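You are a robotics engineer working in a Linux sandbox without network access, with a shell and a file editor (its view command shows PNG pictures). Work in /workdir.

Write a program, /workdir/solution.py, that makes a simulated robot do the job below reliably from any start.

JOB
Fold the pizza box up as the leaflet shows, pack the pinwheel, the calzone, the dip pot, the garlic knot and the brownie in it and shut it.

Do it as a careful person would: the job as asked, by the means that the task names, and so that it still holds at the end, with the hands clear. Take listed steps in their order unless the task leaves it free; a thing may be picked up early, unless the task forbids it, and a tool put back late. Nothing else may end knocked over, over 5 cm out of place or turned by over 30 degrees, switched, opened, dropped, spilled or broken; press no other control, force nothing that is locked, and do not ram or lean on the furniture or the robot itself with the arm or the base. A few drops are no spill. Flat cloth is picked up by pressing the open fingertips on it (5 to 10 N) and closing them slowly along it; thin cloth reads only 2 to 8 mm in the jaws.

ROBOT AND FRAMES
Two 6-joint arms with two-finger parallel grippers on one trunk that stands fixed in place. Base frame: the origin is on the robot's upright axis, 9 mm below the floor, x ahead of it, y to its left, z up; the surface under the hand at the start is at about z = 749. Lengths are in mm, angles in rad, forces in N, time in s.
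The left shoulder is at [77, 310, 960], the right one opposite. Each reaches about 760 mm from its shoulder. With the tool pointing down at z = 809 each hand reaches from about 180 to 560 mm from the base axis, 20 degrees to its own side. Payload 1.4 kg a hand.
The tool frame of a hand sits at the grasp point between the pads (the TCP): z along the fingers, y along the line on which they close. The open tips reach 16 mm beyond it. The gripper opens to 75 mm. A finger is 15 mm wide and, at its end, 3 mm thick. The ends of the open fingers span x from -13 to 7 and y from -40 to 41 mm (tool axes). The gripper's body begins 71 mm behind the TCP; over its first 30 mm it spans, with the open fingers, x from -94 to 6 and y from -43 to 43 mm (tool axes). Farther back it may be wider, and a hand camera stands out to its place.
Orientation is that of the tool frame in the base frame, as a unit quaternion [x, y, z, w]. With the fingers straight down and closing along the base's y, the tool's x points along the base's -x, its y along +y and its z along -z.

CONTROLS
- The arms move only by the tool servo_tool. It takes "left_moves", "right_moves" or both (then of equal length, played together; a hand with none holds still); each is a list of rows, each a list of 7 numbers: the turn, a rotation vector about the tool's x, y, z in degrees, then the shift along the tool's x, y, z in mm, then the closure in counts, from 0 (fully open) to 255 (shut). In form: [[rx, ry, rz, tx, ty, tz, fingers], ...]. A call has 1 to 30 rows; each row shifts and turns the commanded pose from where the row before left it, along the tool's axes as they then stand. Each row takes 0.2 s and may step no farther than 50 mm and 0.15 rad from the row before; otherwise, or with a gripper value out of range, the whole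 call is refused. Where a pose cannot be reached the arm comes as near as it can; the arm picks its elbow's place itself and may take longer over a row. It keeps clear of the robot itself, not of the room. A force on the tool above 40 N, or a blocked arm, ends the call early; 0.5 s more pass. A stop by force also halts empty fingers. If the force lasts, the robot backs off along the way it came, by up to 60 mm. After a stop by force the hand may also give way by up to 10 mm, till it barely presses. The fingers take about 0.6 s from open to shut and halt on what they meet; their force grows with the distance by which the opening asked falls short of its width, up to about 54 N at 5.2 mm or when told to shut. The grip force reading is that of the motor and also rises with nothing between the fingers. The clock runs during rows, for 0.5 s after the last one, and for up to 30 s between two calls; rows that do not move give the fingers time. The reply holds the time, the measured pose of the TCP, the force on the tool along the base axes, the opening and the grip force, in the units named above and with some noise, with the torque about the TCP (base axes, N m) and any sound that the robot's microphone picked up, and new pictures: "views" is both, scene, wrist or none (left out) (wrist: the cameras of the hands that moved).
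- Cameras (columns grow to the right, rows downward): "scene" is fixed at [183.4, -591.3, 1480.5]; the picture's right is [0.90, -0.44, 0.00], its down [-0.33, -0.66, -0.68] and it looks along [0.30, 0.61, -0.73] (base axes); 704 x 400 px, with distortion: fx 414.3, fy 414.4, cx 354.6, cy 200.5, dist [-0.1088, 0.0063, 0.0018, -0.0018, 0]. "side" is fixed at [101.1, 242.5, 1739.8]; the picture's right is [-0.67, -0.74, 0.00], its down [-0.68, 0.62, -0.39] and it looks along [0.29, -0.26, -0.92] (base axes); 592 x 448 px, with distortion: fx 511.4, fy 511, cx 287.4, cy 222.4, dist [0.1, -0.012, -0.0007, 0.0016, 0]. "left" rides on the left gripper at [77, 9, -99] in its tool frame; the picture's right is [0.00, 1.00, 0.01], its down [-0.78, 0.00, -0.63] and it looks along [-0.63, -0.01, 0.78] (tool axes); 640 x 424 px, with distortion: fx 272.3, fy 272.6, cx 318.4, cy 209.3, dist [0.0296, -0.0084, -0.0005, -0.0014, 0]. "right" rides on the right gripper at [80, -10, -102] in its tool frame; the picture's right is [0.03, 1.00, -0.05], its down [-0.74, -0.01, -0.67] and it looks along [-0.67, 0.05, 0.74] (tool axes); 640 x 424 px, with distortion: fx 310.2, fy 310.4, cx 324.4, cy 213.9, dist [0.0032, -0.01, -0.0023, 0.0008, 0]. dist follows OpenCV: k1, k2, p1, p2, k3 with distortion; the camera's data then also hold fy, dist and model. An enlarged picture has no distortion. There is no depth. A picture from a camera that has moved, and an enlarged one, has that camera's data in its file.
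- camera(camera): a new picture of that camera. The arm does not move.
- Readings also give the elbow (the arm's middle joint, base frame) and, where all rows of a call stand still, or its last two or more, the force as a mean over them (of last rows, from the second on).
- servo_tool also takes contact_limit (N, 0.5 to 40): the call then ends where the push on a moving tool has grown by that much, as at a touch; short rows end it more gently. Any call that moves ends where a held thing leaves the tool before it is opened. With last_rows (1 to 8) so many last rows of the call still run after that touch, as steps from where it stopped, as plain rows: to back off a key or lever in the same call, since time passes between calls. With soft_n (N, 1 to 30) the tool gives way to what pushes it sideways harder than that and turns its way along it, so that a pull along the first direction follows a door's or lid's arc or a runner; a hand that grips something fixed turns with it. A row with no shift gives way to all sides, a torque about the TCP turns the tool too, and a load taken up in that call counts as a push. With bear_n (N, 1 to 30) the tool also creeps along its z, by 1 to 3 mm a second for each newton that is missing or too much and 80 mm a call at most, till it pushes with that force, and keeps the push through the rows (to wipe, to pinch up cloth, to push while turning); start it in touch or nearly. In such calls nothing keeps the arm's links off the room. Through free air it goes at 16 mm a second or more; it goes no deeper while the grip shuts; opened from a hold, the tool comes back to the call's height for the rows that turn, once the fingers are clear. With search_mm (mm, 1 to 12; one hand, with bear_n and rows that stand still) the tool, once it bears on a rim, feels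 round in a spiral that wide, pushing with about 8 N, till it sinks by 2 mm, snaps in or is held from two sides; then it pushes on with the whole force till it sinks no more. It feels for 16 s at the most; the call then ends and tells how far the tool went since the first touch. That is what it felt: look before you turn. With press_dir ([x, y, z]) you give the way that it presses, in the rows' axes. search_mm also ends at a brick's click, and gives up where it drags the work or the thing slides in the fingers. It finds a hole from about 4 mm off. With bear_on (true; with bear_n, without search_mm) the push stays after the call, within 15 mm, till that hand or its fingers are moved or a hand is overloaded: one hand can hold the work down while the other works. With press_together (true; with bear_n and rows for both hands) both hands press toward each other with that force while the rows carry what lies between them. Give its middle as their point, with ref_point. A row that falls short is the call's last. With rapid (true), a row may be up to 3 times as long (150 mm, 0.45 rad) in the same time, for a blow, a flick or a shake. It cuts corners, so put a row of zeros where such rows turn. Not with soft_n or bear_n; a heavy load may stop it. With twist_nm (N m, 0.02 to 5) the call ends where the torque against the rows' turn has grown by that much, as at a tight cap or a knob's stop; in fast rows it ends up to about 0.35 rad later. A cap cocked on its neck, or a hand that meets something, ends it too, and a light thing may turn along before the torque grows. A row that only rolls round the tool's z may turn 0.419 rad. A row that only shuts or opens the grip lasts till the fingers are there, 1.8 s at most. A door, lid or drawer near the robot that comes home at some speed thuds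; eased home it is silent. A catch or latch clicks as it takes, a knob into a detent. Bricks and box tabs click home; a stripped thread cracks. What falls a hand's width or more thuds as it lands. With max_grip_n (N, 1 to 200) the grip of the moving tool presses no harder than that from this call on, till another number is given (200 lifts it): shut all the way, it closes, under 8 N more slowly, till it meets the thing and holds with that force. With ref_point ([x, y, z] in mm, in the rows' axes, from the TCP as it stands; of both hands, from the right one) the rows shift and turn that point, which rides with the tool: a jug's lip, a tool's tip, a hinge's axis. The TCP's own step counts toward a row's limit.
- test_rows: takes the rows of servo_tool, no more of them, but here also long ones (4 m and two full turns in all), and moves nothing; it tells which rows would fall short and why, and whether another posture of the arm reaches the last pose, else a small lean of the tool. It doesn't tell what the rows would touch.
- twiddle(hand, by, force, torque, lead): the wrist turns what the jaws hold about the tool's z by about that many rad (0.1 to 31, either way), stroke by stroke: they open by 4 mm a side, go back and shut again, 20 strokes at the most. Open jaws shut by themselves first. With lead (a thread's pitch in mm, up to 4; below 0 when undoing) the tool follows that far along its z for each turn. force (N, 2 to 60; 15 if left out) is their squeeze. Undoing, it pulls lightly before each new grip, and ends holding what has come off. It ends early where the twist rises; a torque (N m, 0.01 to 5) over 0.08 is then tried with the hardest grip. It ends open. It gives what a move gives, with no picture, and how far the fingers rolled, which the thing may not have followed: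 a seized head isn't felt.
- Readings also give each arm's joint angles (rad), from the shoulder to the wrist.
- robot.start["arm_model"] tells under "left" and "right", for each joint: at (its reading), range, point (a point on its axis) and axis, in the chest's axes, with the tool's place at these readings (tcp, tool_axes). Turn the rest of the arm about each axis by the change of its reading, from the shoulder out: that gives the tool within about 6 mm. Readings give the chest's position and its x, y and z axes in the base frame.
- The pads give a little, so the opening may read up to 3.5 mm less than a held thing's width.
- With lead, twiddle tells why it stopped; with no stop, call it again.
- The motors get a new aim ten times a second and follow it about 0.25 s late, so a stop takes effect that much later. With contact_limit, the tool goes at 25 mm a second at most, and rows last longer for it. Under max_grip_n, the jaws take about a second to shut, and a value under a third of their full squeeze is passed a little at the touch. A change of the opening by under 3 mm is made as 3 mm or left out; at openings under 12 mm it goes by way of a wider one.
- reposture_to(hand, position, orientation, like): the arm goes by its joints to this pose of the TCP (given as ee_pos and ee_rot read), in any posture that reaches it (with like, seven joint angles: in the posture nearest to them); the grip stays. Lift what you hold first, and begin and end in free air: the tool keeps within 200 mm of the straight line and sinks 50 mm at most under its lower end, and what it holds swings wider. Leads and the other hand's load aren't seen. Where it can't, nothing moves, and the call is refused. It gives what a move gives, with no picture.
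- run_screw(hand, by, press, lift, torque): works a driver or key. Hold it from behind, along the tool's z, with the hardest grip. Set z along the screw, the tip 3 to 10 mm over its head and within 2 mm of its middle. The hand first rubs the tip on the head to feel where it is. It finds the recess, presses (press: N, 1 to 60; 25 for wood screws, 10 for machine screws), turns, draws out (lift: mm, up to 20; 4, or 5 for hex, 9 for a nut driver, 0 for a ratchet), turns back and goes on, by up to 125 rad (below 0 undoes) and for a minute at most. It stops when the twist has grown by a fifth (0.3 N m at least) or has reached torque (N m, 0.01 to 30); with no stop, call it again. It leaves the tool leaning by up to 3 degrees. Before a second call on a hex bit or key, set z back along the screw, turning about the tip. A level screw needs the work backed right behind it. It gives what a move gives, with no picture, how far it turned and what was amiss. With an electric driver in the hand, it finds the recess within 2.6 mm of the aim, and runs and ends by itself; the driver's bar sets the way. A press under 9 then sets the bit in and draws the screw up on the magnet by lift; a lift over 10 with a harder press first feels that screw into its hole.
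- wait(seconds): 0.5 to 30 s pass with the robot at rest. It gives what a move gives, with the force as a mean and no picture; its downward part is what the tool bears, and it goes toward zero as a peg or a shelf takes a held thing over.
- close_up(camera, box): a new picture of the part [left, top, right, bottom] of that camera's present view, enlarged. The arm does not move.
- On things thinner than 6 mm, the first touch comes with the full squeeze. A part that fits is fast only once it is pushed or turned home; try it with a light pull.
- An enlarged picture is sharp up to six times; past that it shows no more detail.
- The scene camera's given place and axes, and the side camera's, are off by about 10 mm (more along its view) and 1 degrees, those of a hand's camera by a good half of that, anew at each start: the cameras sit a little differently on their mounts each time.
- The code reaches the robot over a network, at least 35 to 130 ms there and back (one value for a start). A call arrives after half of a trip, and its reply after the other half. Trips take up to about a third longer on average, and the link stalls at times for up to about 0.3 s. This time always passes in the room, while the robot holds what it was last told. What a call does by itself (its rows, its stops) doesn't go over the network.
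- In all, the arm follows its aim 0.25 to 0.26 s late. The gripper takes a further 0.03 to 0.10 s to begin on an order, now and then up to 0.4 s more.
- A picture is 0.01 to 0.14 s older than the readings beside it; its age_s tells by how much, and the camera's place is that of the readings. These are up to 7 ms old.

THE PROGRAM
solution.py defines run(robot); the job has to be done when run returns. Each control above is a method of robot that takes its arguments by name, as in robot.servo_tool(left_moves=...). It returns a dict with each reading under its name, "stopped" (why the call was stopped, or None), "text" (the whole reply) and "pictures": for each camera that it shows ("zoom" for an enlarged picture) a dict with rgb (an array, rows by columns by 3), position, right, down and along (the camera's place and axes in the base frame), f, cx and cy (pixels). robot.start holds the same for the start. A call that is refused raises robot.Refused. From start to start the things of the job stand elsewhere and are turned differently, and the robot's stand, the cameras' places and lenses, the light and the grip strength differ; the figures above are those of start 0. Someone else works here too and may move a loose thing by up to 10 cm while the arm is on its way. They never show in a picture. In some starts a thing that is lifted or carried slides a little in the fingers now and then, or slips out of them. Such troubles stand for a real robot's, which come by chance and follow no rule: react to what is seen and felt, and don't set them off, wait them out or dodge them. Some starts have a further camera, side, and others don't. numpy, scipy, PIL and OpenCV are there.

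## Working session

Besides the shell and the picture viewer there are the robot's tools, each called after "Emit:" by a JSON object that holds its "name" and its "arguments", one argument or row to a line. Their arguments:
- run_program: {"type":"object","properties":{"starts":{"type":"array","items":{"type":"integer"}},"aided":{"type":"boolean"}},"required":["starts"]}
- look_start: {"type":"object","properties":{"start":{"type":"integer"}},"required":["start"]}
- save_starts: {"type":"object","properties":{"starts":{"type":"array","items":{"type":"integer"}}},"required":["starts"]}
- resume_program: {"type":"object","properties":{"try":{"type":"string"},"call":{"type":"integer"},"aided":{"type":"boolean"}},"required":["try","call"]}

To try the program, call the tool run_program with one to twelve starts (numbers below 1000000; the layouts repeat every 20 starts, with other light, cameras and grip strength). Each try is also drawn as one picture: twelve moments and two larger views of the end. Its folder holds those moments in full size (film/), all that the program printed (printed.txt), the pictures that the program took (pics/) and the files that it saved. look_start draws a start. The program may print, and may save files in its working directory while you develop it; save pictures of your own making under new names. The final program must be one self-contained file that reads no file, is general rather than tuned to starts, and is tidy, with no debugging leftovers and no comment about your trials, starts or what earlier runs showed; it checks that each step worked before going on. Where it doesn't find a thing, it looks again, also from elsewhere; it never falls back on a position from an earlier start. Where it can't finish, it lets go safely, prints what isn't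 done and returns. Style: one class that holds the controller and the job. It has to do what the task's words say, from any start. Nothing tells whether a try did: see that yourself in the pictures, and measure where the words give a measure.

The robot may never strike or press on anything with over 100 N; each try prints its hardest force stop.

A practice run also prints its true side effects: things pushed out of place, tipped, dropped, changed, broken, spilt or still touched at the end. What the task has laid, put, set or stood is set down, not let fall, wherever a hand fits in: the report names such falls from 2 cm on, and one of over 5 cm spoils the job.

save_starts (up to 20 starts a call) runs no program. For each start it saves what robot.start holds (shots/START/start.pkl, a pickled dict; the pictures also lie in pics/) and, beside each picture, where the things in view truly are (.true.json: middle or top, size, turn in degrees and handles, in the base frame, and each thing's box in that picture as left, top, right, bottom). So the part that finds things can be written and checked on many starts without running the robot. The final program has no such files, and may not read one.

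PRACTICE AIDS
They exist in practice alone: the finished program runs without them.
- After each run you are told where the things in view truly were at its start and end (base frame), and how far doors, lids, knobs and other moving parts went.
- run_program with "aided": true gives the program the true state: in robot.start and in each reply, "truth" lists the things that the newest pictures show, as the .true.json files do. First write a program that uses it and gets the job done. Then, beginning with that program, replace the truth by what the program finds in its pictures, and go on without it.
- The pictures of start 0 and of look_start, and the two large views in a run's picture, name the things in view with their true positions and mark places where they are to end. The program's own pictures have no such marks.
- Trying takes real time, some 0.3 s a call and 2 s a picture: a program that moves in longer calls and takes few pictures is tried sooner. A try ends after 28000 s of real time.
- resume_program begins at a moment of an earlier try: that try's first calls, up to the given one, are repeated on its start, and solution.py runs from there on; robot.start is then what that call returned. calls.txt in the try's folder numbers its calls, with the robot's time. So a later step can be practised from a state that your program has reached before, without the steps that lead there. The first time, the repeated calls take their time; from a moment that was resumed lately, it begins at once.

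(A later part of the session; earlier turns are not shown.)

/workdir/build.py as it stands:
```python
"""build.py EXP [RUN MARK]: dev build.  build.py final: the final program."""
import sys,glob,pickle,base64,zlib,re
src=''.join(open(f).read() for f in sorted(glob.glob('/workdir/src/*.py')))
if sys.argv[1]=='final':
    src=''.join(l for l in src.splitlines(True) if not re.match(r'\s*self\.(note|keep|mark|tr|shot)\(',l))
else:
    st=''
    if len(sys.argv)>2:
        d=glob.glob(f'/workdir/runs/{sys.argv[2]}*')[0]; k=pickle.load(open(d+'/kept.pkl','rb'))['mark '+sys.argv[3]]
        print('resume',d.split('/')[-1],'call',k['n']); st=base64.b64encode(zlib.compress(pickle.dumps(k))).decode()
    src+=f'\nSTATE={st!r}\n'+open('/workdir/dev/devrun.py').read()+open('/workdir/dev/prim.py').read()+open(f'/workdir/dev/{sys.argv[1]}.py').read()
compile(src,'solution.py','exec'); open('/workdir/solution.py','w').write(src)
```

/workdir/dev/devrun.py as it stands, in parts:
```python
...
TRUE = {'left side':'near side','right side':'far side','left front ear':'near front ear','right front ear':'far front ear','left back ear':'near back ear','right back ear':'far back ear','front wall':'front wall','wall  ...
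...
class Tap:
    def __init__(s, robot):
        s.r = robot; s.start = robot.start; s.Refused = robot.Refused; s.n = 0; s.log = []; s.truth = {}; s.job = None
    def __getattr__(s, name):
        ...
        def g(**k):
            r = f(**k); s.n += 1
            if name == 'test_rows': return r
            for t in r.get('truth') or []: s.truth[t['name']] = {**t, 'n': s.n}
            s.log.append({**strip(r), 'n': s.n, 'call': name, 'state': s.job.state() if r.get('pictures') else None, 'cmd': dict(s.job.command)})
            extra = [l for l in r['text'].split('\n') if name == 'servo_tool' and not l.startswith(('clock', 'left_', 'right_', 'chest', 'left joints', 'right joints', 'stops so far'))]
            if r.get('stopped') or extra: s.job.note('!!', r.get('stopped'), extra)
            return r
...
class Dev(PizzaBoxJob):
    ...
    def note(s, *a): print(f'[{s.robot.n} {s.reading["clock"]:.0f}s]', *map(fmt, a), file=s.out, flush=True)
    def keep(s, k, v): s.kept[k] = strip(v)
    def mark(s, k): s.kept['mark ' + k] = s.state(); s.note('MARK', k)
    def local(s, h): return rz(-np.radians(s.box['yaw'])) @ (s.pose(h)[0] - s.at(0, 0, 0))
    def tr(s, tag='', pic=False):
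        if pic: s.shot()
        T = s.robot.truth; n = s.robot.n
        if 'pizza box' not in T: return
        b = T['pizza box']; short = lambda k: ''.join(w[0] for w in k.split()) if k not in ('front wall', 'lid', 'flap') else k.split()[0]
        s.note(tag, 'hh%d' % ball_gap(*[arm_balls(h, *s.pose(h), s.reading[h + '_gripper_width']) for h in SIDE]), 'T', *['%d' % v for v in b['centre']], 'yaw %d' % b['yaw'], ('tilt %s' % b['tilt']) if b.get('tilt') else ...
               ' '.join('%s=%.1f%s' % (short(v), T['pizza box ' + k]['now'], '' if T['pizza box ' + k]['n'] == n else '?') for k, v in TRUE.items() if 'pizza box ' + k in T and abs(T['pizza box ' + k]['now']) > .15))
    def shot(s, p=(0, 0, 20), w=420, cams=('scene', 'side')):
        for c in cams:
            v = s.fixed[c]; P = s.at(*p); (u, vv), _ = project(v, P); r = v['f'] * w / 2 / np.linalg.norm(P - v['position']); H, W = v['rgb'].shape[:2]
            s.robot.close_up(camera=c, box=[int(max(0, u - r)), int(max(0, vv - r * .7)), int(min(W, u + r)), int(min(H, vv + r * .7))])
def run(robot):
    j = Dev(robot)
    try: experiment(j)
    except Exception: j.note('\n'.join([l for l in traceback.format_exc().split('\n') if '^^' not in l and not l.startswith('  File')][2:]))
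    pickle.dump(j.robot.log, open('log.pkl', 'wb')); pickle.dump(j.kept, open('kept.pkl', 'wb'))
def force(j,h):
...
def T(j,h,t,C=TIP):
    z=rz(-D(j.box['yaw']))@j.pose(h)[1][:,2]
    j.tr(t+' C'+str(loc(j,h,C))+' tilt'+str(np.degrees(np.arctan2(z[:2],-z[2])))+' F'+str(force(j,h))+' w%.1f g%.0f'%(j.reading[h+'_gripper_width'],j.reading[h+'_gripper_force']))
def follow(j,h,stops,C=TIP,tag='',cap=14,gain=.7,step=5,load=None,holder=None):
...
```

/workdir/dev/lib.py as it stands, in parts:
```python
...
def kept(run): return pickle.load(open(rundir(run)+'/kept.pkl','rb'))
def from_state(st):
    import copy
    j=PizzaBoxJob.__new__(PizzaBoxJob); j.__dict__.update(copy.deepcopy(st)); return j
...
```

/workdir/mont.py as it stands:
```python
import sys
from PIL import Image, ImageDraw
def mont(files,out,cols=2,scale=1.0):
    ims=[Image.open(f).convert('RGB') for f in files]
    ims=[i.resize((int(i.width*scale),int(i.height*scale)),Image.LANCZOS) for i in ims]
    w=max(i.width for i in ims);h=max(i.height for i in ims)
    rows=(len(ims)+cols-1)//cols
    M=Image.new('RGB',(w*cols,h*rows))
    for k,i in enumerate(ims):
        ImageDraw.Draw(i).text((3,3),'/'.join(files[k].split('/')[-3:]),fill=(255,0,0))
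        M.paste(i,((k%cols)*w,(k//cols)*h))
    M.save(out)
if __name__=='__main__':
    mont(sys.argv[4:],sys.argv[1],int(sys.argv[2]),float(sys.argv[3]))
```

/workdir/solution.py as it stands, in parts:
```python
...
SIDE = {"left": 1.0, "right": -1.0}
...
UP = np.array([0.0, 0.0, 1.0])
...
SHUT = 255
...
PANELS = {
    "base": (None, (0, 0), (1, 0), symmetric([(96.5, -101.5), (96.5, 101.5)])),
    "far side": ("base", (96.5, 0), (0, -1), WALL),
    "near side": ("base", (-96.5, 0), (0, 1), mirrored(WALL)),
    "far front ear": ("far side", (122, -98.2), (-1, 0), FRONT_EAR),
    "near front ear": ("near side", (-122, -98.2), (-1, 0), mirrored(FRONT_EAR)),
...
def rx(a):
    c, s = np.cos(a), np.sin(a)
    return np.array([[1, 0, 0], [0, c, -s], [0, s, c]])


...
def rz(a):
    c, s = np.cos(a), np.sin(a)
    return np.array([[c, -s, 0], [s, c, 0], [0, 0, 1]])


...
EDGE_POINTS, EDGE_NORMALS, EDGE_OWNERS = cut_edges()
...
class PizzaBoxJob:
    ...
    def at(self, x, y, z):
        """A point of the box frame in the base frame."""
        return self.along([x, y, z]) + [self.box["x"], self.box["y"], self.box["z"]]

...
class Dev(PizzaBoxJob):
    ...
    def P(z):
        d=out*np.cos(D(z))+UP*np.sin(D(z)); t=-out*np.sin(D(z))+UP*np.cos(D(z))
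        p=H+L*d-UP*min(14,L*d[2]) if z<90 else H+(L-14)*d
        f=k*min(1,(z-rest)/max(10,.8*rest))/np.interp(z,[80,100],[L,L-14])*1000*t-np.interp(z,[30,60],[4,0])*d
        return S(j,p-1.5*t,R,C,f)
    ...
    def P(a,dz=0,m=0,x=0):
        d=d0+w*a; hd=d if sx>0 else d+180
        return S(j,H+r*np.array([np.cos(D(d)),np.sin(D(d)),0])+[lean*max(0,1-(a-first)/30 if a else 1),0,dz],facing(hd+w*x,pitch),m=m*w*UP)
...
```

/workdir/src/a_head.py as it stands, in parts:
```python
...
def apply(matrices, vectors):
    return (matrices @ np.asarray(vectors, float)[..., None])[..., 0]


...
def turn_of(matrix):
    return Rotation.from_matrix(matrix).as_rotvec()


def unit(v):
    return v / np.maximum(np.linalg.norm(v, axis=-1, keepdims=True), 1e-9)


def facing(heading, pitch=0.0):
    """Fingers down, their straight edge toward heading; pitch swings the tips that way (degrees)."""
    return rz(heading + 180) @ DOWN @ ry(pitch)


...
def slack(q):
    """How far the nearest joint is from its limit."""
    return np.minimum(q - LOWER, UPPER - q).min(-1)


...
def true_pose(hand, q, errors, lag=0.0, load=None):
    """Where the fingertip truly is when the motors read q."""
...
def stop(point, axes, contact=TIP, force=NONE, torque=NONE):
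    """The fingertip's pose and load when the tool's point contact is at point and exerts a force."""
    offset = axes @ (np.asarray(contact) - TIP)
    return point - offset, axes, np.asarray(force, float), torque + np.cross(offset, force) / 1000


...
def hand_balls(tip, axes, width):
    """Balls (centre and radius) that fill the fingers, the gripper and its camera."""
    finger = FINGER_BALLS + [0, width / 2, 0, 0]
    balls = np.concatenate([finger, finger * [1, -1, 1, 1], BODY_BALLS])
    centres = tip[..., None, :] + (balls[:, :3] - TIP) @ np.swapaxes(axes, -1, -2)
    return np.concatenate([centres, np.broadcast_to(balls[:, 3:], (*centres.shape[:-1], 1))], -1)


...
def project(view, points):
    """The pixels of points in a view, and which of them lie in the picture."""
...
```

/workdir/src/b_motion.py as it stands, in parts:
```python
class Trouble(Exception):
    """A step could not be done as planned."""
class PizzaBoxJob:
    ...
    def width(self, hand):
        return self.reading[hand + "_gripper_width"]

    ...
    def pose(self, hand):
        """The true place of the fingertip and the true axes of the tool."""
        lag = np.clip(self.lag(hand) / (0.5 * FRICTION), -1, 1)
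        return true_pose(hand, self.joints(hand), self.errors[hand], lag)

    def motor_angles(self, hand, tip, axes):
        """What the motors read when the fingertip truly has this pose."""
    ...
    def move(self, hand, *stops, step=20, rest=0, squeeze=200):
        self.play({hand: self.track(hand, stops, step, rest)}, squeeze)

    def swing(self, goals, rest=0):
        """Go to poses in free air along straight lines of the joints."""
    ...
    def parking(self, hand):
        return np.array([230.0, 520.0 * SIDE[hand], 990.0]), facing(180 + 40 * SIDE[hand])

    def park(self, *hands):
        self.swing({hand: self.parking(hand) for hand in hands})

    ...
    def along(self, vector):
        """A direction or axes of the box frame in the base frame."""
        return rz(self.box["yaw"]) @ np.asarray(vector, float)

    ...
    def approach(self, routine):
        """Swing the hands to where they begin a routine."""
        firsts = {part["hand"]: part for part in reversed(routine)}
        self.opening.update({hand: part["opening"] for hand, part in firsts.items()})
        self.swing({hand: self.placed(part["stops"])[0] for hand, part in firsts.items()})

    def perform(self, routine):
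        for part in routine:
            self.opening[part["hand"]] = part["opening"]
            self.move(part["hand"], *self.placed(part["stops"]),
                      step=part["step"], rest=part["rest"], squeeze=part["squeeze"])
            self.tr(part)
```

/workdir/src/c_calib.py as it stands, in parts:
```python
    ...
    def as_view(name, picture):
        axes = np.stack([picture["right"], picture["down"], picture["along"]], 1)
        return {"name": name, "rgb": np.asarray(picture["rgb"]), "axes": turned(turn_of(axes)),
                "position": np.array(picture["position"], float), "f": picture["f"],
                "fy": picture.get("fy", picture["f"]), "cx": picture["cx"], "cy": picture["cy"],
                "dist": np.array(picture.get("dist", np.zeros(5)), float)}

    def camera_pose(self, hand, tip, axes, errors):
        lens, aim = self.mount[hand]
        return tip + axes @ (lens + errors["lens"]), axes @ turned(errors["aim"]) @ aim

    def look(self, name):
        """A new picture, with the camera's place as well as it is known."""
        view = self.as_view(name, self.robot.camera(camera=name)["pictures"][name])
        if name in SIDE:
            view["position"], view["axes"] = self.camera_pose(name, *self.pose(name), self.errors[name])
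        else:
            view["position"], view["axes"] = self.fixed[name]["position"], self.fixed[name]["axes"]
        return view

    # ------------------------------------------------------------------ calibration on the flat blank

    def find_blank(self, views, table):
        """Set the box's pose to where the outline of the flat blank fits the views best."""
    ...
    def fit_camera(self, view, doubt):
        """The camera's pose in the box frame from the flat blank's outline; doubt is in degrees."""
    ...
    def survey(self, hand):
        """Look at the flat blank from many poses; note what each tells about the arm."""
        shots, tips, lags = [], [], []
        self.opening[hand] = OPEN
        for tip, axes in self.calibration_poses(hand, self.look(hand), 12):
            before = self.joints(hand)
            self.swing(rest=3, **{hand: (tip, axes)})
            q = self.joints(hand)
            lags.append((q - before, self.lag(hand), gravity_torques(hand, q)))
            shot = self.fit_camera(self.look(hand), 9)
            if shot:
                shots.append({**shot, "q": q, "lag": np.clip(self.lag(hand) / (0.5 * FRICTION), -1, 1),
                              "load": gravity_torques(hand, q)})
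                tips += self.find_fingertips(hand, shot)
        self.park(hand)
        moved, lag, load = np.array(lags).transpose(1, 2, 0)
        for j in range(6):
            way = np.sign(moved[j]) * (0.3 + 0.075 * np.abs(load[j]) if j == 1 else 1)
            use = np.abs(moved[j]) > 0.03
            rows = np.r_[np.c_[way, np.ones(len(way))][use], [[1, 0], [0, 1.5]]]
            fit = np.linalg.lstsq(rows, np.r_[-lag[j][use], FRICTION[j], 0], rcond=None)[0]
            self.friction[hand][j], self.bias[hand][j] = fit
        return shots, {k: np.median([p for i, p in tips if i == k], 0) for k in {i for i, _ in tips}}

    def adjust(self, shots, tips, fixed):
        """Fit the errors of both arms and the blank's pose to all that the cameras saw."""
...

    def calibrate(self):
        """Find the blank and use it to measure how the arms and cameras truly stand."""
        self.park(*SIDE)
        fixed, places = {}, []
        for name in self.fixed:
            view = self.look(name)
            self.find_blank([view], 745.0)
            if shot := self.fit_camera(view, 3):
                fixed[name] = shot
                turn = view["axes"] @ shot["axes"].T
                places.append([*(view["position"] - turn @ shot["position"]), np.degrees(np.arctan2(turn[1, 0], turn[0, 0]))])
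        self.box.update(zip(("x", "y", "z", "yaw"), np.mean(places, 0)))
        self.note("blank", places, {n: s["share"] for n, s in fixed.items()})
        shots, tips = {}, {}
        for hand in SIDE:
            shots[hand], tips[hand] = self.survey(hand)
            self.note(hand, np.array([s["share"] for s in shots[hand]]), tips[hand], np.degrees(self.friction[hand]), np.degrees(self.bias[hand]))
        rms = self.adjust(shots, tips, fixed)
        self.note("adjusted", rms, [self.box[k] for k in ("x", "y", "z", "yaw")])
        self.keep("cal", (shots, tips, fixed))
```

```bash
cd /workdir && python3 - <<'EOF'
c=open('src/c_calib.py').read()
a=c.index('    def look(self, name):'); b=c.index('    # ------------------------------------------------------------------ calibration')
c=c[:a]+'''    def look(self, name, points=None):
        """A new picture, enlarged round points if given, with the camera's place as well as it is known."""
        if name in SIDE:
            position, axes = self.camera_pose(name, *self.pose(name), self.errors[name])
        else:
            position, axes = self.fixed[name]["position"], self.fixed[name]["axes"]
        if points is None:
            picture = self.robot.camera(camera=name)["pictures"][name]
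        else:
            pixels, size = project(self.fixed[name], points)[0], np.array(self.fixed[name]["rgb"].shape[1::-1])
            frame = np.r_[np.clip(pixels.min(0) - 12, 0, size - 40), np.clip(pixels.max(0) + 12, 40, size)]
            picture = self.robot.close_up(camera=name, box=[int(v) for v in frame])["pictures"]["zoom"]
        return {**self.as_view(name, picture), "position": position, "axes": axes}

'''+c[b:]
a=c.index('    def calibrate(self):')
c=c[:a]+'''    def sight_blank(self):
        """Find the blank with the fixed cameras; gives their poses in its frame."""
        shots, places = {}, []
        for name in self.fixed:
            view = self.look(name)
            self.find_blank([view], 745.0)
            if shot := self.fit_camera(view, 3):
                turn = view["axes"] @ shot["axes"].T
                yaw = np.degrees(np.arctan2(turn[1, 0], turn[0, 0]))
                places.append([*(view["position"] - turn @ shot["position"]), yaw])
                close = self.look(name, EDGE_POINTS @ turn.T + places[-1][:3])
                close.update(position=self.at(*shot["position"]), axes=self.along(shot["axes"]))
                fine = self.fit_camera(close, 0) or shot
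                shots[name] = {**shot, "position": fine["position"], "axes": fine["axes"]}
                self.note(name, shot["share"], fine["share"], fine["position"] - shot["position"])
        if not shots:
            raise Trouble("the flat blank is not in view")
        self.box.update(zip(("x", "y", "z", "yaw"), np.mean(places, 0)))
        return shots

    def calibrate(self):
        """Find the blank and use it to measure how the arms and cameras truly stand."""
        self.park(*SIDE)
        fixed, shots, tips = self.sight_blank(), {}, {}
        for hand in SIDE:
            shots[hand], tips[hand] = self.survey(hand)
            self.note(hand, len(shots[hand]), tips[hand], np.degrees(self.friction[hand]), np.degrees(self.bias[hand]))
        rms = self.adjust(shots, tips, fixed)
        self.note("adjusted", rms, [self.box[k] for k in ("x", "y", "z", "yaw")])
        self.keep("cal", (shots, tips, fixed))
'''
c=c.replace("self.swing(rest=3, **{hand: (tip, axes)})","self.swing({hand: (tip, axes)}, rest=2)")
open('src/c_calib.py','w').write(c)
d=open('dev/devrun.py').read()
a=d.index("    def local(s, h)"); b=d.index("    def shot(s")
d=d[:a]+'''    def tr(s, tag='', pic=False):
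        if pic: s.shot()
        if isinstance(tag, dict):
            h = tag['hand']; p, r = s.pose(h); e = s.local(p) - tag['stops'][-1][0]
            tag = '%s %s e%s r%s w%.1f g%.0f' % (h[0].upper(), np.int32(np.round(s.local(p))), np.int32(np.round(e)), np.int32(np.round(np.degrees(turn_of(s.along(np.eye(3)).T @ r @ tag['stops'][-1][1].T)))), s.width(h), s.reading[h + '_gripper_force'])
            tag = re.sub(r'\\[ +', '[', re.sub(' +', ' ', tag))
        T = s.robot.truth; n = s.robot.n; o = []
        if 'pizza box' in T:
            b = T['pizza box']; short = lambda k: ''.join(w[0] for w in k.split()) if k not in ('front wall', 'lid', 'flap') else k.split()[0]
            now = {short(v): T['pizza box ' + k]['now'] for k, v in TRUE.items() if 'pizza box ' + k in T and T['pizza box ' + k]['n'] == n}
            if b['n'] == n: now.update(X=b['centre'][0], Y=b['centre'][1], YAW=b['yaw'], TILT=b.get('tilt', 0))
            for k, v in now.items():
                if abs(v - s.robot.said.get(k, 0)) > 1.01: s.robot.said[k] = v; o.append('%s=%.0f' % (k, v))
        s.note(tag, '|', *o)
'''+d[b:]
d=d.replace("s.truth = {}; s.job = None","s.truth = {}; s.job = None; s.said = {}")
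d=d.replace("    try: experiment(j)\n","    t0 = time.time()\n    try: experiment(j)\n").replace("    pickle.dump(j.robot.log","    j.note('real', time.time() - t0, 'cpu', time.process_time())\n    pickle.dump(j.robot.log")
d=d.replace("if r.get('stopped') or extra: s.job.note('!!', r.get('stopped'), extra)","if r.get('stopped') or extra: s.job.note('!!', str(r.get('stopped') or extra)[:110])")
open('dev/devrun.py','w').write(d)
EOF
cat > dev/prim.py <<'EOF'
D=np.radians
FOODS=('pinwheel','calzone','dip pot','garlic knot','brownie')
def truebox(j):
    j.look('side'); T=j.robot.truth
    n=T['pizza box']['n']; A=[[0,0]]; B=[T['pizza box']['centre'][:2]]
    for k,v in TRUE.items():
        t=T.get('pizza box '+k)
        if t: j.box[v]=t['now']
        if t and t['n']==n and PANELS[v][0]=='base': A.append(PANELS[v][1]); B.append(t['pivot'][:2])
    a=np.array(A)@[1,1j]; b=np.array(B)@[1,1j]; y=np.angle(np.vdot(a-a.mean(),b-b.mean())+2000*np.exp(1j*D(T['pizza box']['yaw']))); c=b.mean()-a.mean()*np.exp(1j*y)
    t=np.array([c.real,c.imag,np.degrees(y)])
    if not hasattr(j,'off'): j.off=np.array([j.box[k] for k in ('x','y','yaw')])-t; j.note('off',j.off,j.box['z']+1.5-T['pizza box']['centre'][2])
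    j.box.update(zip(('x','y','yaw'),t+j.off))
EOF
cat > dev/x5.py <<'EOF'
def experiment(j):
    j.calibrate(); truebox(j); j.mark('cal')
    T=dict(j.robot.truth); F=np.array([T[k]['centre'] for k in FOODS if k in T]); z=j.box['z']
    for c in j.fixed: j.look(c,np.r_[F+[60,60,0],F-[60,60,0]])
    mid=F.mean(0); out=np.linalg.svd(F[:,:2]-mid[:2])[2][1]; out=np.r_[out*np.sign(out[0]),0]
    def free(h,tip,R,w=60):
        b=hand_balls(tip,R,w); return (slack(j.motor_angles(h,tip,R))>.05)&(((b[...,:3]-mid)@out+b[...,3]-.25*(b[...,2]-z)).max(-1)<45)&((b[...,2]-b[...,3])[...,62:].min(-1)>z+10)
    rng=np.random.default_rng(0)
    for h,ks in (('left',(4,3,2)),('right',(0,1,2))):
        for k in ks:
            f=F[np.argsort(F[:,1])[k]]; N=4000
            tip=f+rng.uniform([-250,-200,90],[50,200,200],(N,3)); R=facing(rng.uniform(0,360,N),rng.uniform(-30,40,N))@rx(rng.uniform(-30,30,N))
            c,A=j.camera_pose(h,tip,R,j.errors[h]); d=unit(f-c); v=apply(np.swapaxes(A,1,2),d)
            ok=free(h,tip,R)&(abs(v[:,0]/v[:,2])<.5)&(v[:,1]/v[:,2]>-.45)&(v[:,1]/v[:,2]<-.15)&(v[:,2]>0)
            if not ok.any(): j.note('no view'); continue
            i=np.argmax(ok*-d[:,2]); j.swing({h:(tip[i],R[i])},rest=2); j.look(h); j.note('view',np.degrees(np.arccos(-d[i,2])))
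        j.park(h)
    H=np.arange(0,360,5.); P=np.arange(0,-56,-5.); R=rz(H)[:,None]@facing(0,P)[None]
    for k in FOODS:
        j.look('side'); t=j.robot.truth[k]; p=np.array([*(t['centre'][:2]+j.off[:2]),z+9]); best=[]
        m={'calzone':180,'brownie':90}.get(k,1); mis=abs((H-t['yaw']+m/2)%m-m/2)[:,None]
        for h in SIDE:
            tip=p+8*R[...,2]*[1,1,0]; cost=np.where(free(h,tip,R)&free(h,tip+70*UP,R),mis-.5*P,1e9); i=np.unravel_index(cost.argmin(),cost.shape); best.append((cost[i],h,i))
        cost,h,i=min(best); j.note(k,t['centre'],t['yaw'],h,'cost',cost,H[i[0]],P[i[1]])
        if cost>1e8: continue
        r=R[i]; g=tip[i]; j.opening[h]=70; j.swing({h:(g+70*UP,r)},rest=1); j.look(h); t2=j.robot.truth[k]
        if np.hypot(*(np.array(t2['centre'])-t['centre'])[:2])>6: j.note('MOVED at hover',t2); j.park(h); continue
        j.move(h,(g,r),step=10,rest=1); j.look(h); t2=j.robot.truth[k]; e=j.pose(h)[0]-g
        if np.hypot(*(np.array(t2['centre'])-t['centre'])[:2])>6: j.note('MOVED low',t2)
        j.opening[h]=SHUT; j.move(h,(g,r),rest=8,squeeze=4.5); w=j.width(h); gf=j.reading[h+'_gripper_force']
        j.move(h,(g+70*UP,r),step=12,squeeze=4.5); j.look(h); j.note('  e',e,'w',w,j.width(h),gf,j.robot.truth[k]['centre'],j.robot.truth[k].get('tilt'))
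        j.move(h,(g+1*UP,r),step=10,rest=1,squeeze=4.5); j.opening[h]=min(75,w+15); j.move(h,(g+UP,r),rest=2); j.move(h,(g+70*UP,r)); j.park(h)
    for c in j.fixed: j.look(c)
    truebox(j); h='right'; R=rx(0)@facing(180); b0=dict(j.box)
    r=[act(h,OPEN,stop((0,40,60),R),stop((0,40,6),R),stop((0,40,4),R,force=-3*UP),stop((0,40,4),R,force=-8*UP),rest=1)]
    j.approach(r); j.perform(r)
    j.box.update(x=b0['x']-15,y=b0['y']-40,yaw=b0['yaw']-4); want=dict(j.box); j.perform([act(h,OPEN,stop((0,40,4),R,force=-8*UP),step=6,rest=2),act(h,OPEN,stop((0,40,4),R),stop((0,40,60),R))])
    j.park(h); truebox(j); j.note('drag miss',[j.box[k]-want[k] for k in ('x','y','yaw')])
    j.opening={h:SHUT for h in SIDE}; j.swing({h:j.parking(h) for h in SIDE},rest=5); j.note([j.reading[h+'_gripper_force'] for h in SIDE])
EOF
python3 build.py x5
```

```text
(no output)
```

Emit:
{"name": "run_program", "arguments": {
  "starts": [12,10,9],
  "aided": true
}}

```text
start 12: the program ran to its end; ended at 321 s after 245 calls; force stops 0; side effects: none; picture: runs/044_start12/film.png
truly, at the start (base frame, mm): pizza box middle [275.0, -63.0, 745.0], turned -4.0 degrees; pinwheel middle [514.0, -85.0, 756.0], turned -29.0 degrees; pizza box inside top [276.0, -61.0, 746.0], turned -4.0 degrees; calzone middle [533.0, -18.0, 758.0], turned 150.0 degrees; dip pot middle [464.0, -151.0, 757.0], turned -106.0 degrees; garlic knot middle [445.0, -217.0, 758.0], turned 126.0 degrees; brownie middle [545.0, 72.0, 757.0], turned -62.0 degrees; pizza box back wall middle [285.0, 64.0, 745.0], turned to -0.0 degrees (shut 90.0, open 0.0); pizza box left back ear middle [164.0, 73.0, 745.0], turned to 0.0 degrees (shut 90.0, open 0.0); pizza box lid middle [295.0, 186.0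, 745.0], turned to 0.0 degrees (shut 90.0, open 0.0); pizza box wall top middle [263.0, -218.0, 745.0], turned to -0.0 degrees (shut 90.0, open 0.0); pizza box inner wall middle [261.0, -247.0, 745.0], turned to 0.0 degrees (shut 90.0, open 0.0); pizza box front wall middle [266.0, -189.0, 745.0], turned to -0.0 degrees (shut 90.0, open 0.0); pizza box right back ear middle [407.0, 54.0, 745.0], turned to 0.0 degrees (shut 90.0, open 0.0); pizza box right front ear middle [387.0, -199.0, 745.0], turned to -0.0 degrees (shut 90.0, open 0.0); pizza box left lid wing middle [183.0, 198.0, 745.0], turned to 0.0 degrees (shut 90.0, open 0.0)
truly, at the end (base frame, mm): pizza box middle [272.0, -76.0, 745.0], turned -5.0 degrees; pinwheel middle [513.0, -86.0, 756.0], turned -29.0 degrees; pizza box inside top [272.0, -74.0, 746.0], turned -5.0 degrees; calzone middle [531.0, -21.0, 758.0], turned 149.0 degrees; dip pot middle [494.0, -163.0, 757.0], turned -107.0 degrees; garlic knot middle [445.0, -218.0, 758.0], turned 126.0 degrees; brownie middle [551.0, 68.0, 757.0], turned -55.0 degrees; pizza box lid flap middle [301.0, 290.0, 745.0], turned to 0.0 degrees (shut 90.0, open 0.0); pizza box inner wall middle [258.0, -260.0, 745.0], turned to -0.0 degrees (shut 90.0, open 0.0); pizza box wall top middle [260.0, -231.0, 745.0], turned to -0.0 degrees (shut 90.0, open 0.0); pizza box front wall middle [262.0, -202.0, 745.0], turned to 0.0 degrees (shut 90.0, open 0.0); pizza box left lid wing middle [180.0, 185.0, 745.0], turned to 0.0 degrees (shut 90.0, open 0.0); pizza box lid middle [292.0, 173.0, 745.0], turned to 0.0 degrees (shut 90.0, open 0.0); pizza box right front ear middle [384.0, -212.0, 745.0], turned to 0.0 degrees (shut 90.0, open 0.0)
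truly, parts that move: pizza box back wall turns from 90 (shut) to 0 (open) degrees: -0 at the start, -0 to -0 on the way, -0 at the end; pizza box left back ear turns from 90 (shut) to 0 (open) degrees: 0 at the start, 0 to 0 on the way, 0 at the end; pizza box lid turns from 90 (shut) to 0 (open) degrees: 0 at the start, 0 to 0 on the way, 0 at the end; pizza box wall top turns from 90 (shut) to 0 (open) degrees: -0 at the start, -0 to -0 on the way, -0 at the end; pizza box inner wall turns from 90 (shut) to 0 (open) degrees: 0 at the start, 0 to 0 on the way, -0 at the end; pizza box front wall turns from 90 (shut) to 0 (open) degrees: -0 at the start, -0 to -0 on the way, 0 at the end; pizza box right back ear turns from 90 (shut) to 0 (open) degrees: 0 at the start, 0 to 0 on the way, 0 at the end; pizza box right front ear turns from 90 (shut) to 0 (open) degrees: -0 at the start, -0 to -0 on the way, 0 at the end

start 10: the program ran to its end; ended at 323 s after 239 calls; force stops 0; side effects: none; picture: runs/044_start10/film.png
truly, at the start (base frame, mm): pizza box middle [437.0, -101.0, 738.0], turned 6.0 degrees; pinwheel middle [641.0, 40.0, 749.0], turned 118.0 degrees; pizza box inside top [437.0, -99.0, 739.0], turned 6.0 degrees; calzone middle [637.0, 119.0, 751.0], turned -124.0 degrees; dip pot middle [636.0, -41.0, 751.0], turned 35.0 degrees; garlic knot middle [662.0, -129.0, 751.0], turned 130.0 degrees; brownie middle [594.0, 212.0, 750.0], turned -63.0 degrees; pizza box left lid wing middle [297.0, 138.0, 738.0], turned to 0.0 degrees (shut 90.0, open 0.0); pizza box left side middle [315.0, -115.0, 738.0], turned to 0.0 degrees (shut 90.0, open 0.0); pizza box left front ear middle [330.0, -241.0, 738.0], turned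 to -0.0 degrees (shut 90.0, open 0.0); pizza box lid middle [409.0, 147.0, 738.0], turned to 0.0 degrees (shut 90.0, open 0.0); pizza box left back ear middle [302.0, 11.0, 738.0], turned to 0.0 degrees (shut 90.0, open 0.0); pizza box lid flap middle [396.0, 263.0, 738.0], turned to 0.0 degrees (shut 90.0, open 0.0); pizza box back wall middle [423.0, 25.0, 738.0], turned to -0.0 degrees (shut 90.0, open 0.0); pizza box front wall middle [451.0, -228.0, 738.0], turned to -0.0 degrees (shut 90.0, open 0.0); pizza box wall top middle [454.0, -256.0, 738.0], turned to -0.0 degrees (shut 90.0, open 0.0)
truly, at the end (base frame, mm): pizza box middle [430.0, -122.0, 738.0], turned 6.0 degrees; pinwheel middle [658.0, 26.0, 749.0], turned 116.0 degrees; pizza box inside top [430.0, -121.0, 739.0], turned 6.0 degrees; calzone middle [638.0, 122.0, 751.0], turned -146.0 degrees; dip pot middle [661.0, -40.0, 751.0], turned 39.0 degrees; garlic knot middle [659.0, -118.0, 751.0], turned 134.0 degrees; brownie middle [589.0, 222.0, 752.0], turned -64.0 degrees; pizza box left front ear middle [321.0, -261.0, 738.0], turned to 0.0 degrees (shut 90.0, open 0.0); pizza box inner wall middle [448.0, -306.0, 738.0], turned to -0.0 degrees (shut 90.0, open 0.0); pizza box wall top middle [446.0, -278.0, 738.0], turned to -0.0 degrees (shut 90.0, open 0.0); pizza box lid flap middle [394.0, 243.0, 738.0], turned to 0.0 degrees (shut 90.0, open 0.0); pizza box front wall middle [443.0, -249.0, 738.0], turned to 0.0 degrees (shut 90.0, open 0.0)
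truly, parts that move: pizza box left lid wing turns from 90 (shut) to 0 (open) degrees: 0 at the start, 0 to 0 on the way, 0 at the end; pizza box left side turns from 90 (shut) to 0 (open) degrees: 0 at the start, 0 to 0 on the way, 0 at the end; pizza box left front ear turns from 90 (shut) to 0 (open) degrees: -0 at the start, -0 to -0 on the way, 0 at the end; pizza box lid turns from 90 (shut) to 0 (open) degrees: 0 at the start, 0 to 0 on the way, -0 at the end; pizza box left back ear turns from 90 (shut) to 0 (open) degrees: 0 at the start, 0 to 0 on the way, 0 at the end; pizza box lid flap turns from 90 (shut) to 0 (open) degrees: 0 at the start, 0 to 0 on the way, 0 at the end; pizza box back wall turns from 90 (shut) to 0 (open) degrees: -0 at the start, -0 to -0 on the way, -0 at the end; pizza box front wall turns from 90 (shut) to 0 (open) degrees: -0 at the start, -0 to -0 on the way, 0 at the end

start 9: the program ran to its end; ended at 307 s after 235 calls; force stops 0; side effects: none; picture: runs/044_start9/film.png
truly, at the start (base frame, mm): pizza box middle [328.0, -105.0, 750.0], turned -16.0 degrees; pinwheel middle [569.0, 94.0, 762.0], turned -86.0 degrees; pizza box inside top [328.0, -103.0, 751.0], turned -16.0 degrees; calzone middle [565.0, 13.0, 764.0], turned 128.0 degrees; dip pot middle [566.0, -71.0, 763.0], turned 17.0 degrees; garlic knot middle [534.0, -223.0, 765.0], turned 0.0 degrees; brownie middle [553.0, -143.0, 763.0], turned 127.0 degrees; pizza box front wall middle [293.0, -227.0, 750.0], turned to -0.0 degrees (shut 90.0, open 0.0); pizza box wall top middle [285.0, -255.0, 750.0], turned to -0.0 degrees (shut 90.0, open 0.0); pizza box inner wall middle [277.0, -282.0, 750.0], turned to 0.0 degrees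 (shut 90.0, open 0.0); pizza box right front ear middle [410.0, -261.0, 750.0], turned to -0.0 degrees (shut 90.0, open 0.0); pizza box right side middle [445.0, -138.0, 750.0], turned to 0.0 degrees (shut 90.0, open 0.0); pizza box left front ear middle [175.0, -194.0, 750.0], turned to -0.0 degrees (shut 90.0, open 0.0); pizza box left side middle [210.0, -71.0, 750.0], turned to 0.0 degrees (shut 90.0, open 0.0); pizza box lid flap middle [428.0, 248.0, 750.0], turned to 0.0 degrees (shut 90.0, open 0.0); pizza box back wall middle [363.0, 18.0, 750.0], turned to -0.0 degrees (shut 90.0, open 0.0)
truly, at the end (base frame, mm): pizza box middle [324.0, -121.0, 750.0], turned -16.0 degrees; pinwheel middle [569.0, 95.0, 762.0], turned -86.0 degrees; pizza box inside top [324.0, -119.0, 751.0], turned -16.0 degrees; calzone middle [562.0, 13.0, 764.0], turned 128.0 degrees; dip pot middle [566.0, -68.0, 763.0], turned 18.0 degrees; garlic knot middle [534.0, -223.0, 765.0], turned 0.0 degrees; brownie middle [553.0, -143.0, 763.0], turned 126.0 degrees; pizza box inner wall middle [273.0, -298.0, 750.0], turned to -0.0 degrees (shut 90.0, open 0.0); pizza box wall top middle [281.0, -271.0, 750.0], turned to -0.0 degrees (shut 90.0, open 0.0); pizza box front wall middle [289.0, -243.0, 750.0], turned to 0.0 degrees (shut 90.0, open 0.0); pizza box right front ear middle [406.0, -277.0, 750.0], turned to 0.0 degrees (shut 90.0, open 0.0); pizza box left front ear middle [171.0, -210.0, 750.0], turned to 0.0 degrees (shut 90.0, open 0.0); pizza box lid flap middle [425.0, 232.0, 750.0], turned to 0.0 degrees (shut 90.0, open 0.0); island left top drawer middle [298.0, -899.0, 770.0], slid to 0.0 (shut 0.0, open 472.0)
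truly, parts that move: pizza box front wall turns from 90 (shut) to 0 (open) degrees: -0 at the start, -0 to -0 on the way, 0 at the end; pizza box wall top turns from 90 (shut) to 0 (open) degrees: -0 at the start, -0 to -0 on the way, -0 at the end; pizza box inner wall turns from 90 (shut) to 0 (open) degrees: 0 at the start, 0 to 0 on the way, -0 at the end; pizza box right front ear turns from 90 (shut) to 0 (open) degrees: -0 at the start, -0 to -0 on the way, 0 at the end; pizza box right side turns from 90 (shut) to 0 (open) degrees: 0 at the start, 0 to 0 on the way, 0 at the end; pizza box left front ear turns from 90 (shut) to 0 (open) degrees: -0 at the start, -0 to -0 on the way, 0 at the end; pizza box left side turns from 90 (shut) to 0 (open) degrees: 0 at the start, 0 to 0 on the way, 0 at the end; pizza box lid flap turns from 90 (shut) to 0 (open) degrees: 0 at the start, 0 to 0 on the way, 0 at the end
```

```bash
cd /workdir; for d in $(ls -d runs/*/ | sort | tail -3); do echo $d; cut -c1-220 $d/notes.txt; done
```

```text
runs/044_start10/
[4 3s] scene 0.84 0.86 [-0.9 -0.1  2.5]
[6 3s] side 1.00 1.00 [-1.1 -0.2  0.2]
[45 62s] left 11 {0: [231.7 196.5], 1: [410.7 187.8]} [0.3 1.7 1.2 1.1 1.2 0.8] [ 0.  -0.1 -0.5  0.2  0.1  0. ]
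[86 122s] right 12 {0: [277.7 172.5], 1: [425.6 195.5]} [0.3 1.6 0.8 1.2 0.9 0.9] [-0.1 -0.3 -0.   0.1  0.   0.1]
[86 122s] adjusted 2.56 [436.5, -107.0, 741.1, 5.62]
[87 122s] off [-0.6 -5.9 -0.5] 4.57
[87 122s] MARK cal
[92 129s] view 4.17
[99 144s] view 10.5
[102 146s] view 13.3
[109 160s] view 10.3
[116 176s] view 16.4
[119 179s] view 20.6
[124 189s] pinwheel [641.0, 40.0, 749.0] 118.0 left cost 20.0 150.0 -40.0
[130 197s] MOVED low {name: pinwheel, centre: [654.0, 35.0, 749.0], size: [49.0, 49.0, 19.0], yaw: 118.0, tilt: 0, foot_top_z: [740.0, 759.0], n: 130}
[135 202s]   e [15.4  2.3 18.6] w 32.8 0.00 0.20 [655.0, 37.0, 749.0] 0
[144 213s] calzone [637.0, 119.0, 751.0] -124.0 left cost 48.5 210.0 -45.0
[154 223s] !! stopped in row 6 (left hand): the held thing left the tool; the commanded pose is now the measured one
[155 226s]   e [1.4 4.8 0.6] w 40.3 0.00 0.20 [639.0, 120.0, 751.0] 0
[164 237s] dip pot [637.0, -41.0, 751.0] 35.0 right cost 17.5 205.0 -35.0
[170 245s] MOVED low {name: dip pot, centre: [652.0, -38.0, 751.0], size: [48.0, 48.0, 22.0], yaw: 37.0, tilt: 2, foot_top_z: [740.0, 763.0], n: 170}
[175 250s]   e [ 2.3  6.4 18. ] w 37.1 0.00 0.00 [647.0, -24.0, 751.0] 0
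[184 261s] garlic knot [662.0, -129.0, 751.0] 130.0 right cost 17.5 180.0 -35.0
[195 274s]   e [-6.1  3.   1.6] w 37.4 37.1 5.30 [657.0, -119.0, 809.0] 1
[204 284s] brownie [594.0, 212.0, 750.0] -64.0 left cost 11.0 205.0 -20.0
[215 296s]   e [-2.7  2.8 -1. ] w 40.3 34.6 16.8 [599.0, 220.0, 817.0] 1
[230 313s] R [-9 41 2] e[-9 1 -2] r[0 1 0] w74.9 g0 | X=437 Y=-101 YAW=6
[232 315s] R [-2 47 3] e[-2 7 -1] r[0 0 1] w74.9 g0 | X=430 Y=-122
[234 317s] R [-3 41 60] e[-3 1 0] r[0 0 0] w74.9 g0 |
[237 321s] drag miss [7.91, 19.0, 3.75]
[239 323s] [40.3, 42.8]
[239 323s] real 258.3 cpu 16.8
runs/044_start12/
[4 4s] scene 0.66 0.67 [ 0.8 -1.  -0.2]
[6 4s] side 0.97 1.00 [-2.1  0.2  0.2]
[45 58s] left 11 {0: [237.7 209.5], 1: [379.8 211.5]} [0.5 1.2 0.4 1.1 1.2 0.9] [-0.  -0.3  0.3 -0.2 -0.1 -0.2]
[84 113s] right 10 {0: [280.5 218.5], 1: [424.1 237.5]} [0.2 1.4 0.8 0.8 1.  0.9] [-0.2 -0.3  0.1 -0.3 -0.  -0.1]
[84 113s] adjusted 1.45 [275.6, -58.6, 746.2, -3.72]
[85 113s] off [0.6 4.3 0.3] 2.66
[85 113s] MARK cal
[90 120s] view 2.73
[97 135s] view 0.73
[100 138s] view 2.41
[107 152s] view 2.32
[112 166s] view 3.99
[115 169s] view 4.23
[120 177s] pinwheel [514.0, -85.0, 756.0] -29.0 right cost 0.00 290.0 0.00
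[133 192s]   e [ 1.6 -0.7  2. ] w 46.0 46.0 6.00 [520.0, -82.0, 825.0] 1
[144 206s] calzone [533.0, -18.0, 758.0] 150.0 left cost 15.0 150.0 -30.0
[155 218s]   e [ 0.6 -4.   2. ] w 40.2 36.7 4.30 [526.0, -18.0, 815.0] 1
[164 228s] dip pot [492.0, -164.0, 757.0] -107.0 right cost 0.00 260.0 0.00
[177 242s]   e [-0.7 -2.5  0.5] w 46.8 46.8 8.90 [493.0, -163.0, 819.0] 0
[186 254s] garlic knot [445.0, -218.0, 758.0] 126.0 right cost 0.00 75.0 0.00
[197 266s]   e [ 0.1 -2.9  2.4] w 41.7 40.6 14.1 [444.0, -218.0, 822.0] 0
[206 275s] brownie [545.0, 72.0, 757.0] -62.0 left cost 12.0 40.0 0.00
[219 290s]   e [ 1.6 -3.5  3. ] w 39.8 39.4 8.10 [545.0, 72.0, 810.0] 2
[236 310s] R [-1 39 4] e[-1 -1 0] r[0 0 0] w74.9 g0 | X=275 Y=-62 YAW=-4
[238 313s] R [8 64 7] e[8 24 3] r[5 -2 0] w74.9 g0 | X=273 Y=-74
[240 315s] R [-2 39 56] e[-2 -1 -4] r[0 0 0] w74.9 g0 | Y=-76
[243 319s] drag miss [12.1, 27.0, 3.31]
[245 321s] [29.5, 39.8]
[245 321s] real 255.6 cpu 16.8
runs/044_start9/
[4 3s] scene 0.98 1.00 [-1.3 -2.9  4. ]
[6 3s] side 0.98 0.98 [-0.8  1.2 -0. ]
[47 65s] left 12 {0: [203.9 214.2], 1: [380.1 214.8]} [0.4 1.7 1.2 1.1 1.  0.9] [ 0.  -0.2 -0.  -0.1 -0.   0.1]
[86 126s] right 12 {0: [217.7 174.2], 1: [383. 186.]} [0.3 1.5 0.9 1.2 0.9 0.7] [-0.  -0.2 -0.1  0.1 -0.1 -0.1]
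[86 126s] adjusted 0.82 [327.0, -103.8, 750.0, -16.5]
[87 126s] off [-1.1  0.9 -0.4] 1.50
[87 126s] MARK cal
[94 139s] view 8.38
[97 141s] view 15.4
[100 144s] view 15.4
[107 159s] view 6.00
[110 162s] view 5.64
[113 165s] view 4.33
[116 170s] pinwheel [569.0, 94.0, 762.0] -86.0 left cost 10.0 160.0 -20.0
[127 182s]   e [-3.3 -1.4 -3.1] w 51.6 51.6 2.90 [574.0, 93.0, 833.0] 0
[136 192s] calzone [565.0, 13.0, 764.0] 128.0 left cost 17.0 130.0 -30.0
[147 204s]   e [-1.9 -1.6 -2. ] w 41.8 38.8 12.4 [563.0, 13.0, 832.0] 1
[156 215s] dip pot [566.0, -71.0, 763.0] 17.0 right cost 12.5 170.0 -25.0
[167 227s]   e [-1.5  2.4  0.2] w 46.4 46.4 7.50 [566.0, -67.0, 829.0] 0
[176 237s] garlic knot [534.0, -223.0, 765.0] 0.00 right cost 0.00 65.0 0.00
[187 249s]   e [ 1.2 -0.5  0.7] w 41.0 40.8 6.00 [534.0, -223.0, 831.0] 0
[196 259s] brownie [553.0, -143.0, 763.0] 127.0 right cost 2.00 305.0 0.00
[209 275s]   e [0.8 0.7 1.3] w 36.8 34.4 3.30 [553.0, -143.0, 830.0] 0
[226 296s] R [-3 37 3] e[-3 -3 -1] r[-1 0 0] w74.8 g0 | X=328 Y=-105 YAW=-16
[228 299s] R [1 55 6] e[1 15 2] r[3 0 1] w74.8 g0 | X=324 Y=-120
[230 301s] R [0 41 59] e[0 1 -1] r[0 0 0] w75.0 g0 |
[233 305s] drag miss [10.9, 23.5, 4.11]
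[235 307s] [38.4, 36.9]
[235 307s] real 242.3 cpu 16.5
```

```bash
cd /workdir && cat > dev/c1.py <<'EOF'
exec(open('/workdir/dev/lib.py').read())
for run in sys.argv[1:]:
    K=kept(run); j=from_state(K['mark cal']); shots,tips,fixed=K['cal']
    for h in SIDE:
        o=[]
        for s in shots[h]:
            p,A=j.camera_pose(h,*true_pose(h,s['q'],j.errors[h],s['lag'],s['load']),j.errors[h])
            m=np.r_[j.local(p)-s['position'],200*turn_of(s['axes'].T@rz(-j.box['yaw'])@A)]
            o.append('%.1f/%.0f(%.2f)'%(np.linalg.norm(s['weight']@m),np.linalg.norm(m[:3]),s['share']))
        print(run,h,*o)
EOF
python3 dev/c1.py 044_start10 044_start12 044_start9; ls runs/044_start10/pics/*.png | wc -l; python3 mont.py pics/m.png 4 0.7 $(ls runs/044_start10/pics/*t.png | sort -V | tail -21 | head -12)
```

```text
044_start10 left 1.5/0(0.99) 1.2/0(0.96) 3.6/1(0.99) 3.4/2(0.97) 2.7/1(1.00) 1.8/0(0.97) 4.8/2(0.99) 0.7/0(1.00) 17.3/5(0.98) 1.8/1(1.00) 1.3/1(1.00)
044_start10 right 1.8/1(1.00) 20.4/7(0.99) 4.6/2(0.99) 4.7/1(0.95) 3.0/1(1.00) 3.1/1(0.98) 10.4/4(1.00) 6.1/3(1.00) 4.2/1(0.87) 8.4/3(1.00) 11.1/5(1.00) 5.5/3(1.00)
044_start12 left 1.7/1(1.00) 3.3/1(1.00) 1.1/0(1.00) 2.1/0(0.99) 2.7/1(1.00) 3.5/1(0.97) 3.2/1(1.00) 16.8/7(0.95) 5.3/1(1.00) 2.7/1(0.91) 2.9/1(0.95)
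044_start12 right 1.3/1(0.99) 1.0/0(0.98) 1.0/1(1.00) 1.8/1(1.00) 1.3/0(1.00) 3.1/1(0.97) 2.3/1(0.80) 1.3/0(0.99) 1.2/0(0.99) 1.8/1(0.99)
044_start9 left 1.6/0(0.92) 3.3/0(0.97) 1.1/0(0.95) 2.8/1(0.98) 2.5/1(0.95) 1.5/0(0.81) 3.0/1(0.92) 1.8/1(0.97) 1.6/0(0.80) 1.7/1(0.87) 2.7/1(0.99) 1.5/0(0.99)
044_start9 right 1.6/1(0.95) 1.6/0(0.96) 0.7/0(1.00) 1.3/0(0.97) 2.9/4(0.98) 1.0/0(0.96) 2.6/1(0.99) 1.8/0(0.98) 1.6/1(0.85) 2.2/1(1.00) 1.2/0(0.98) 1.1/0(0.98)
67
```

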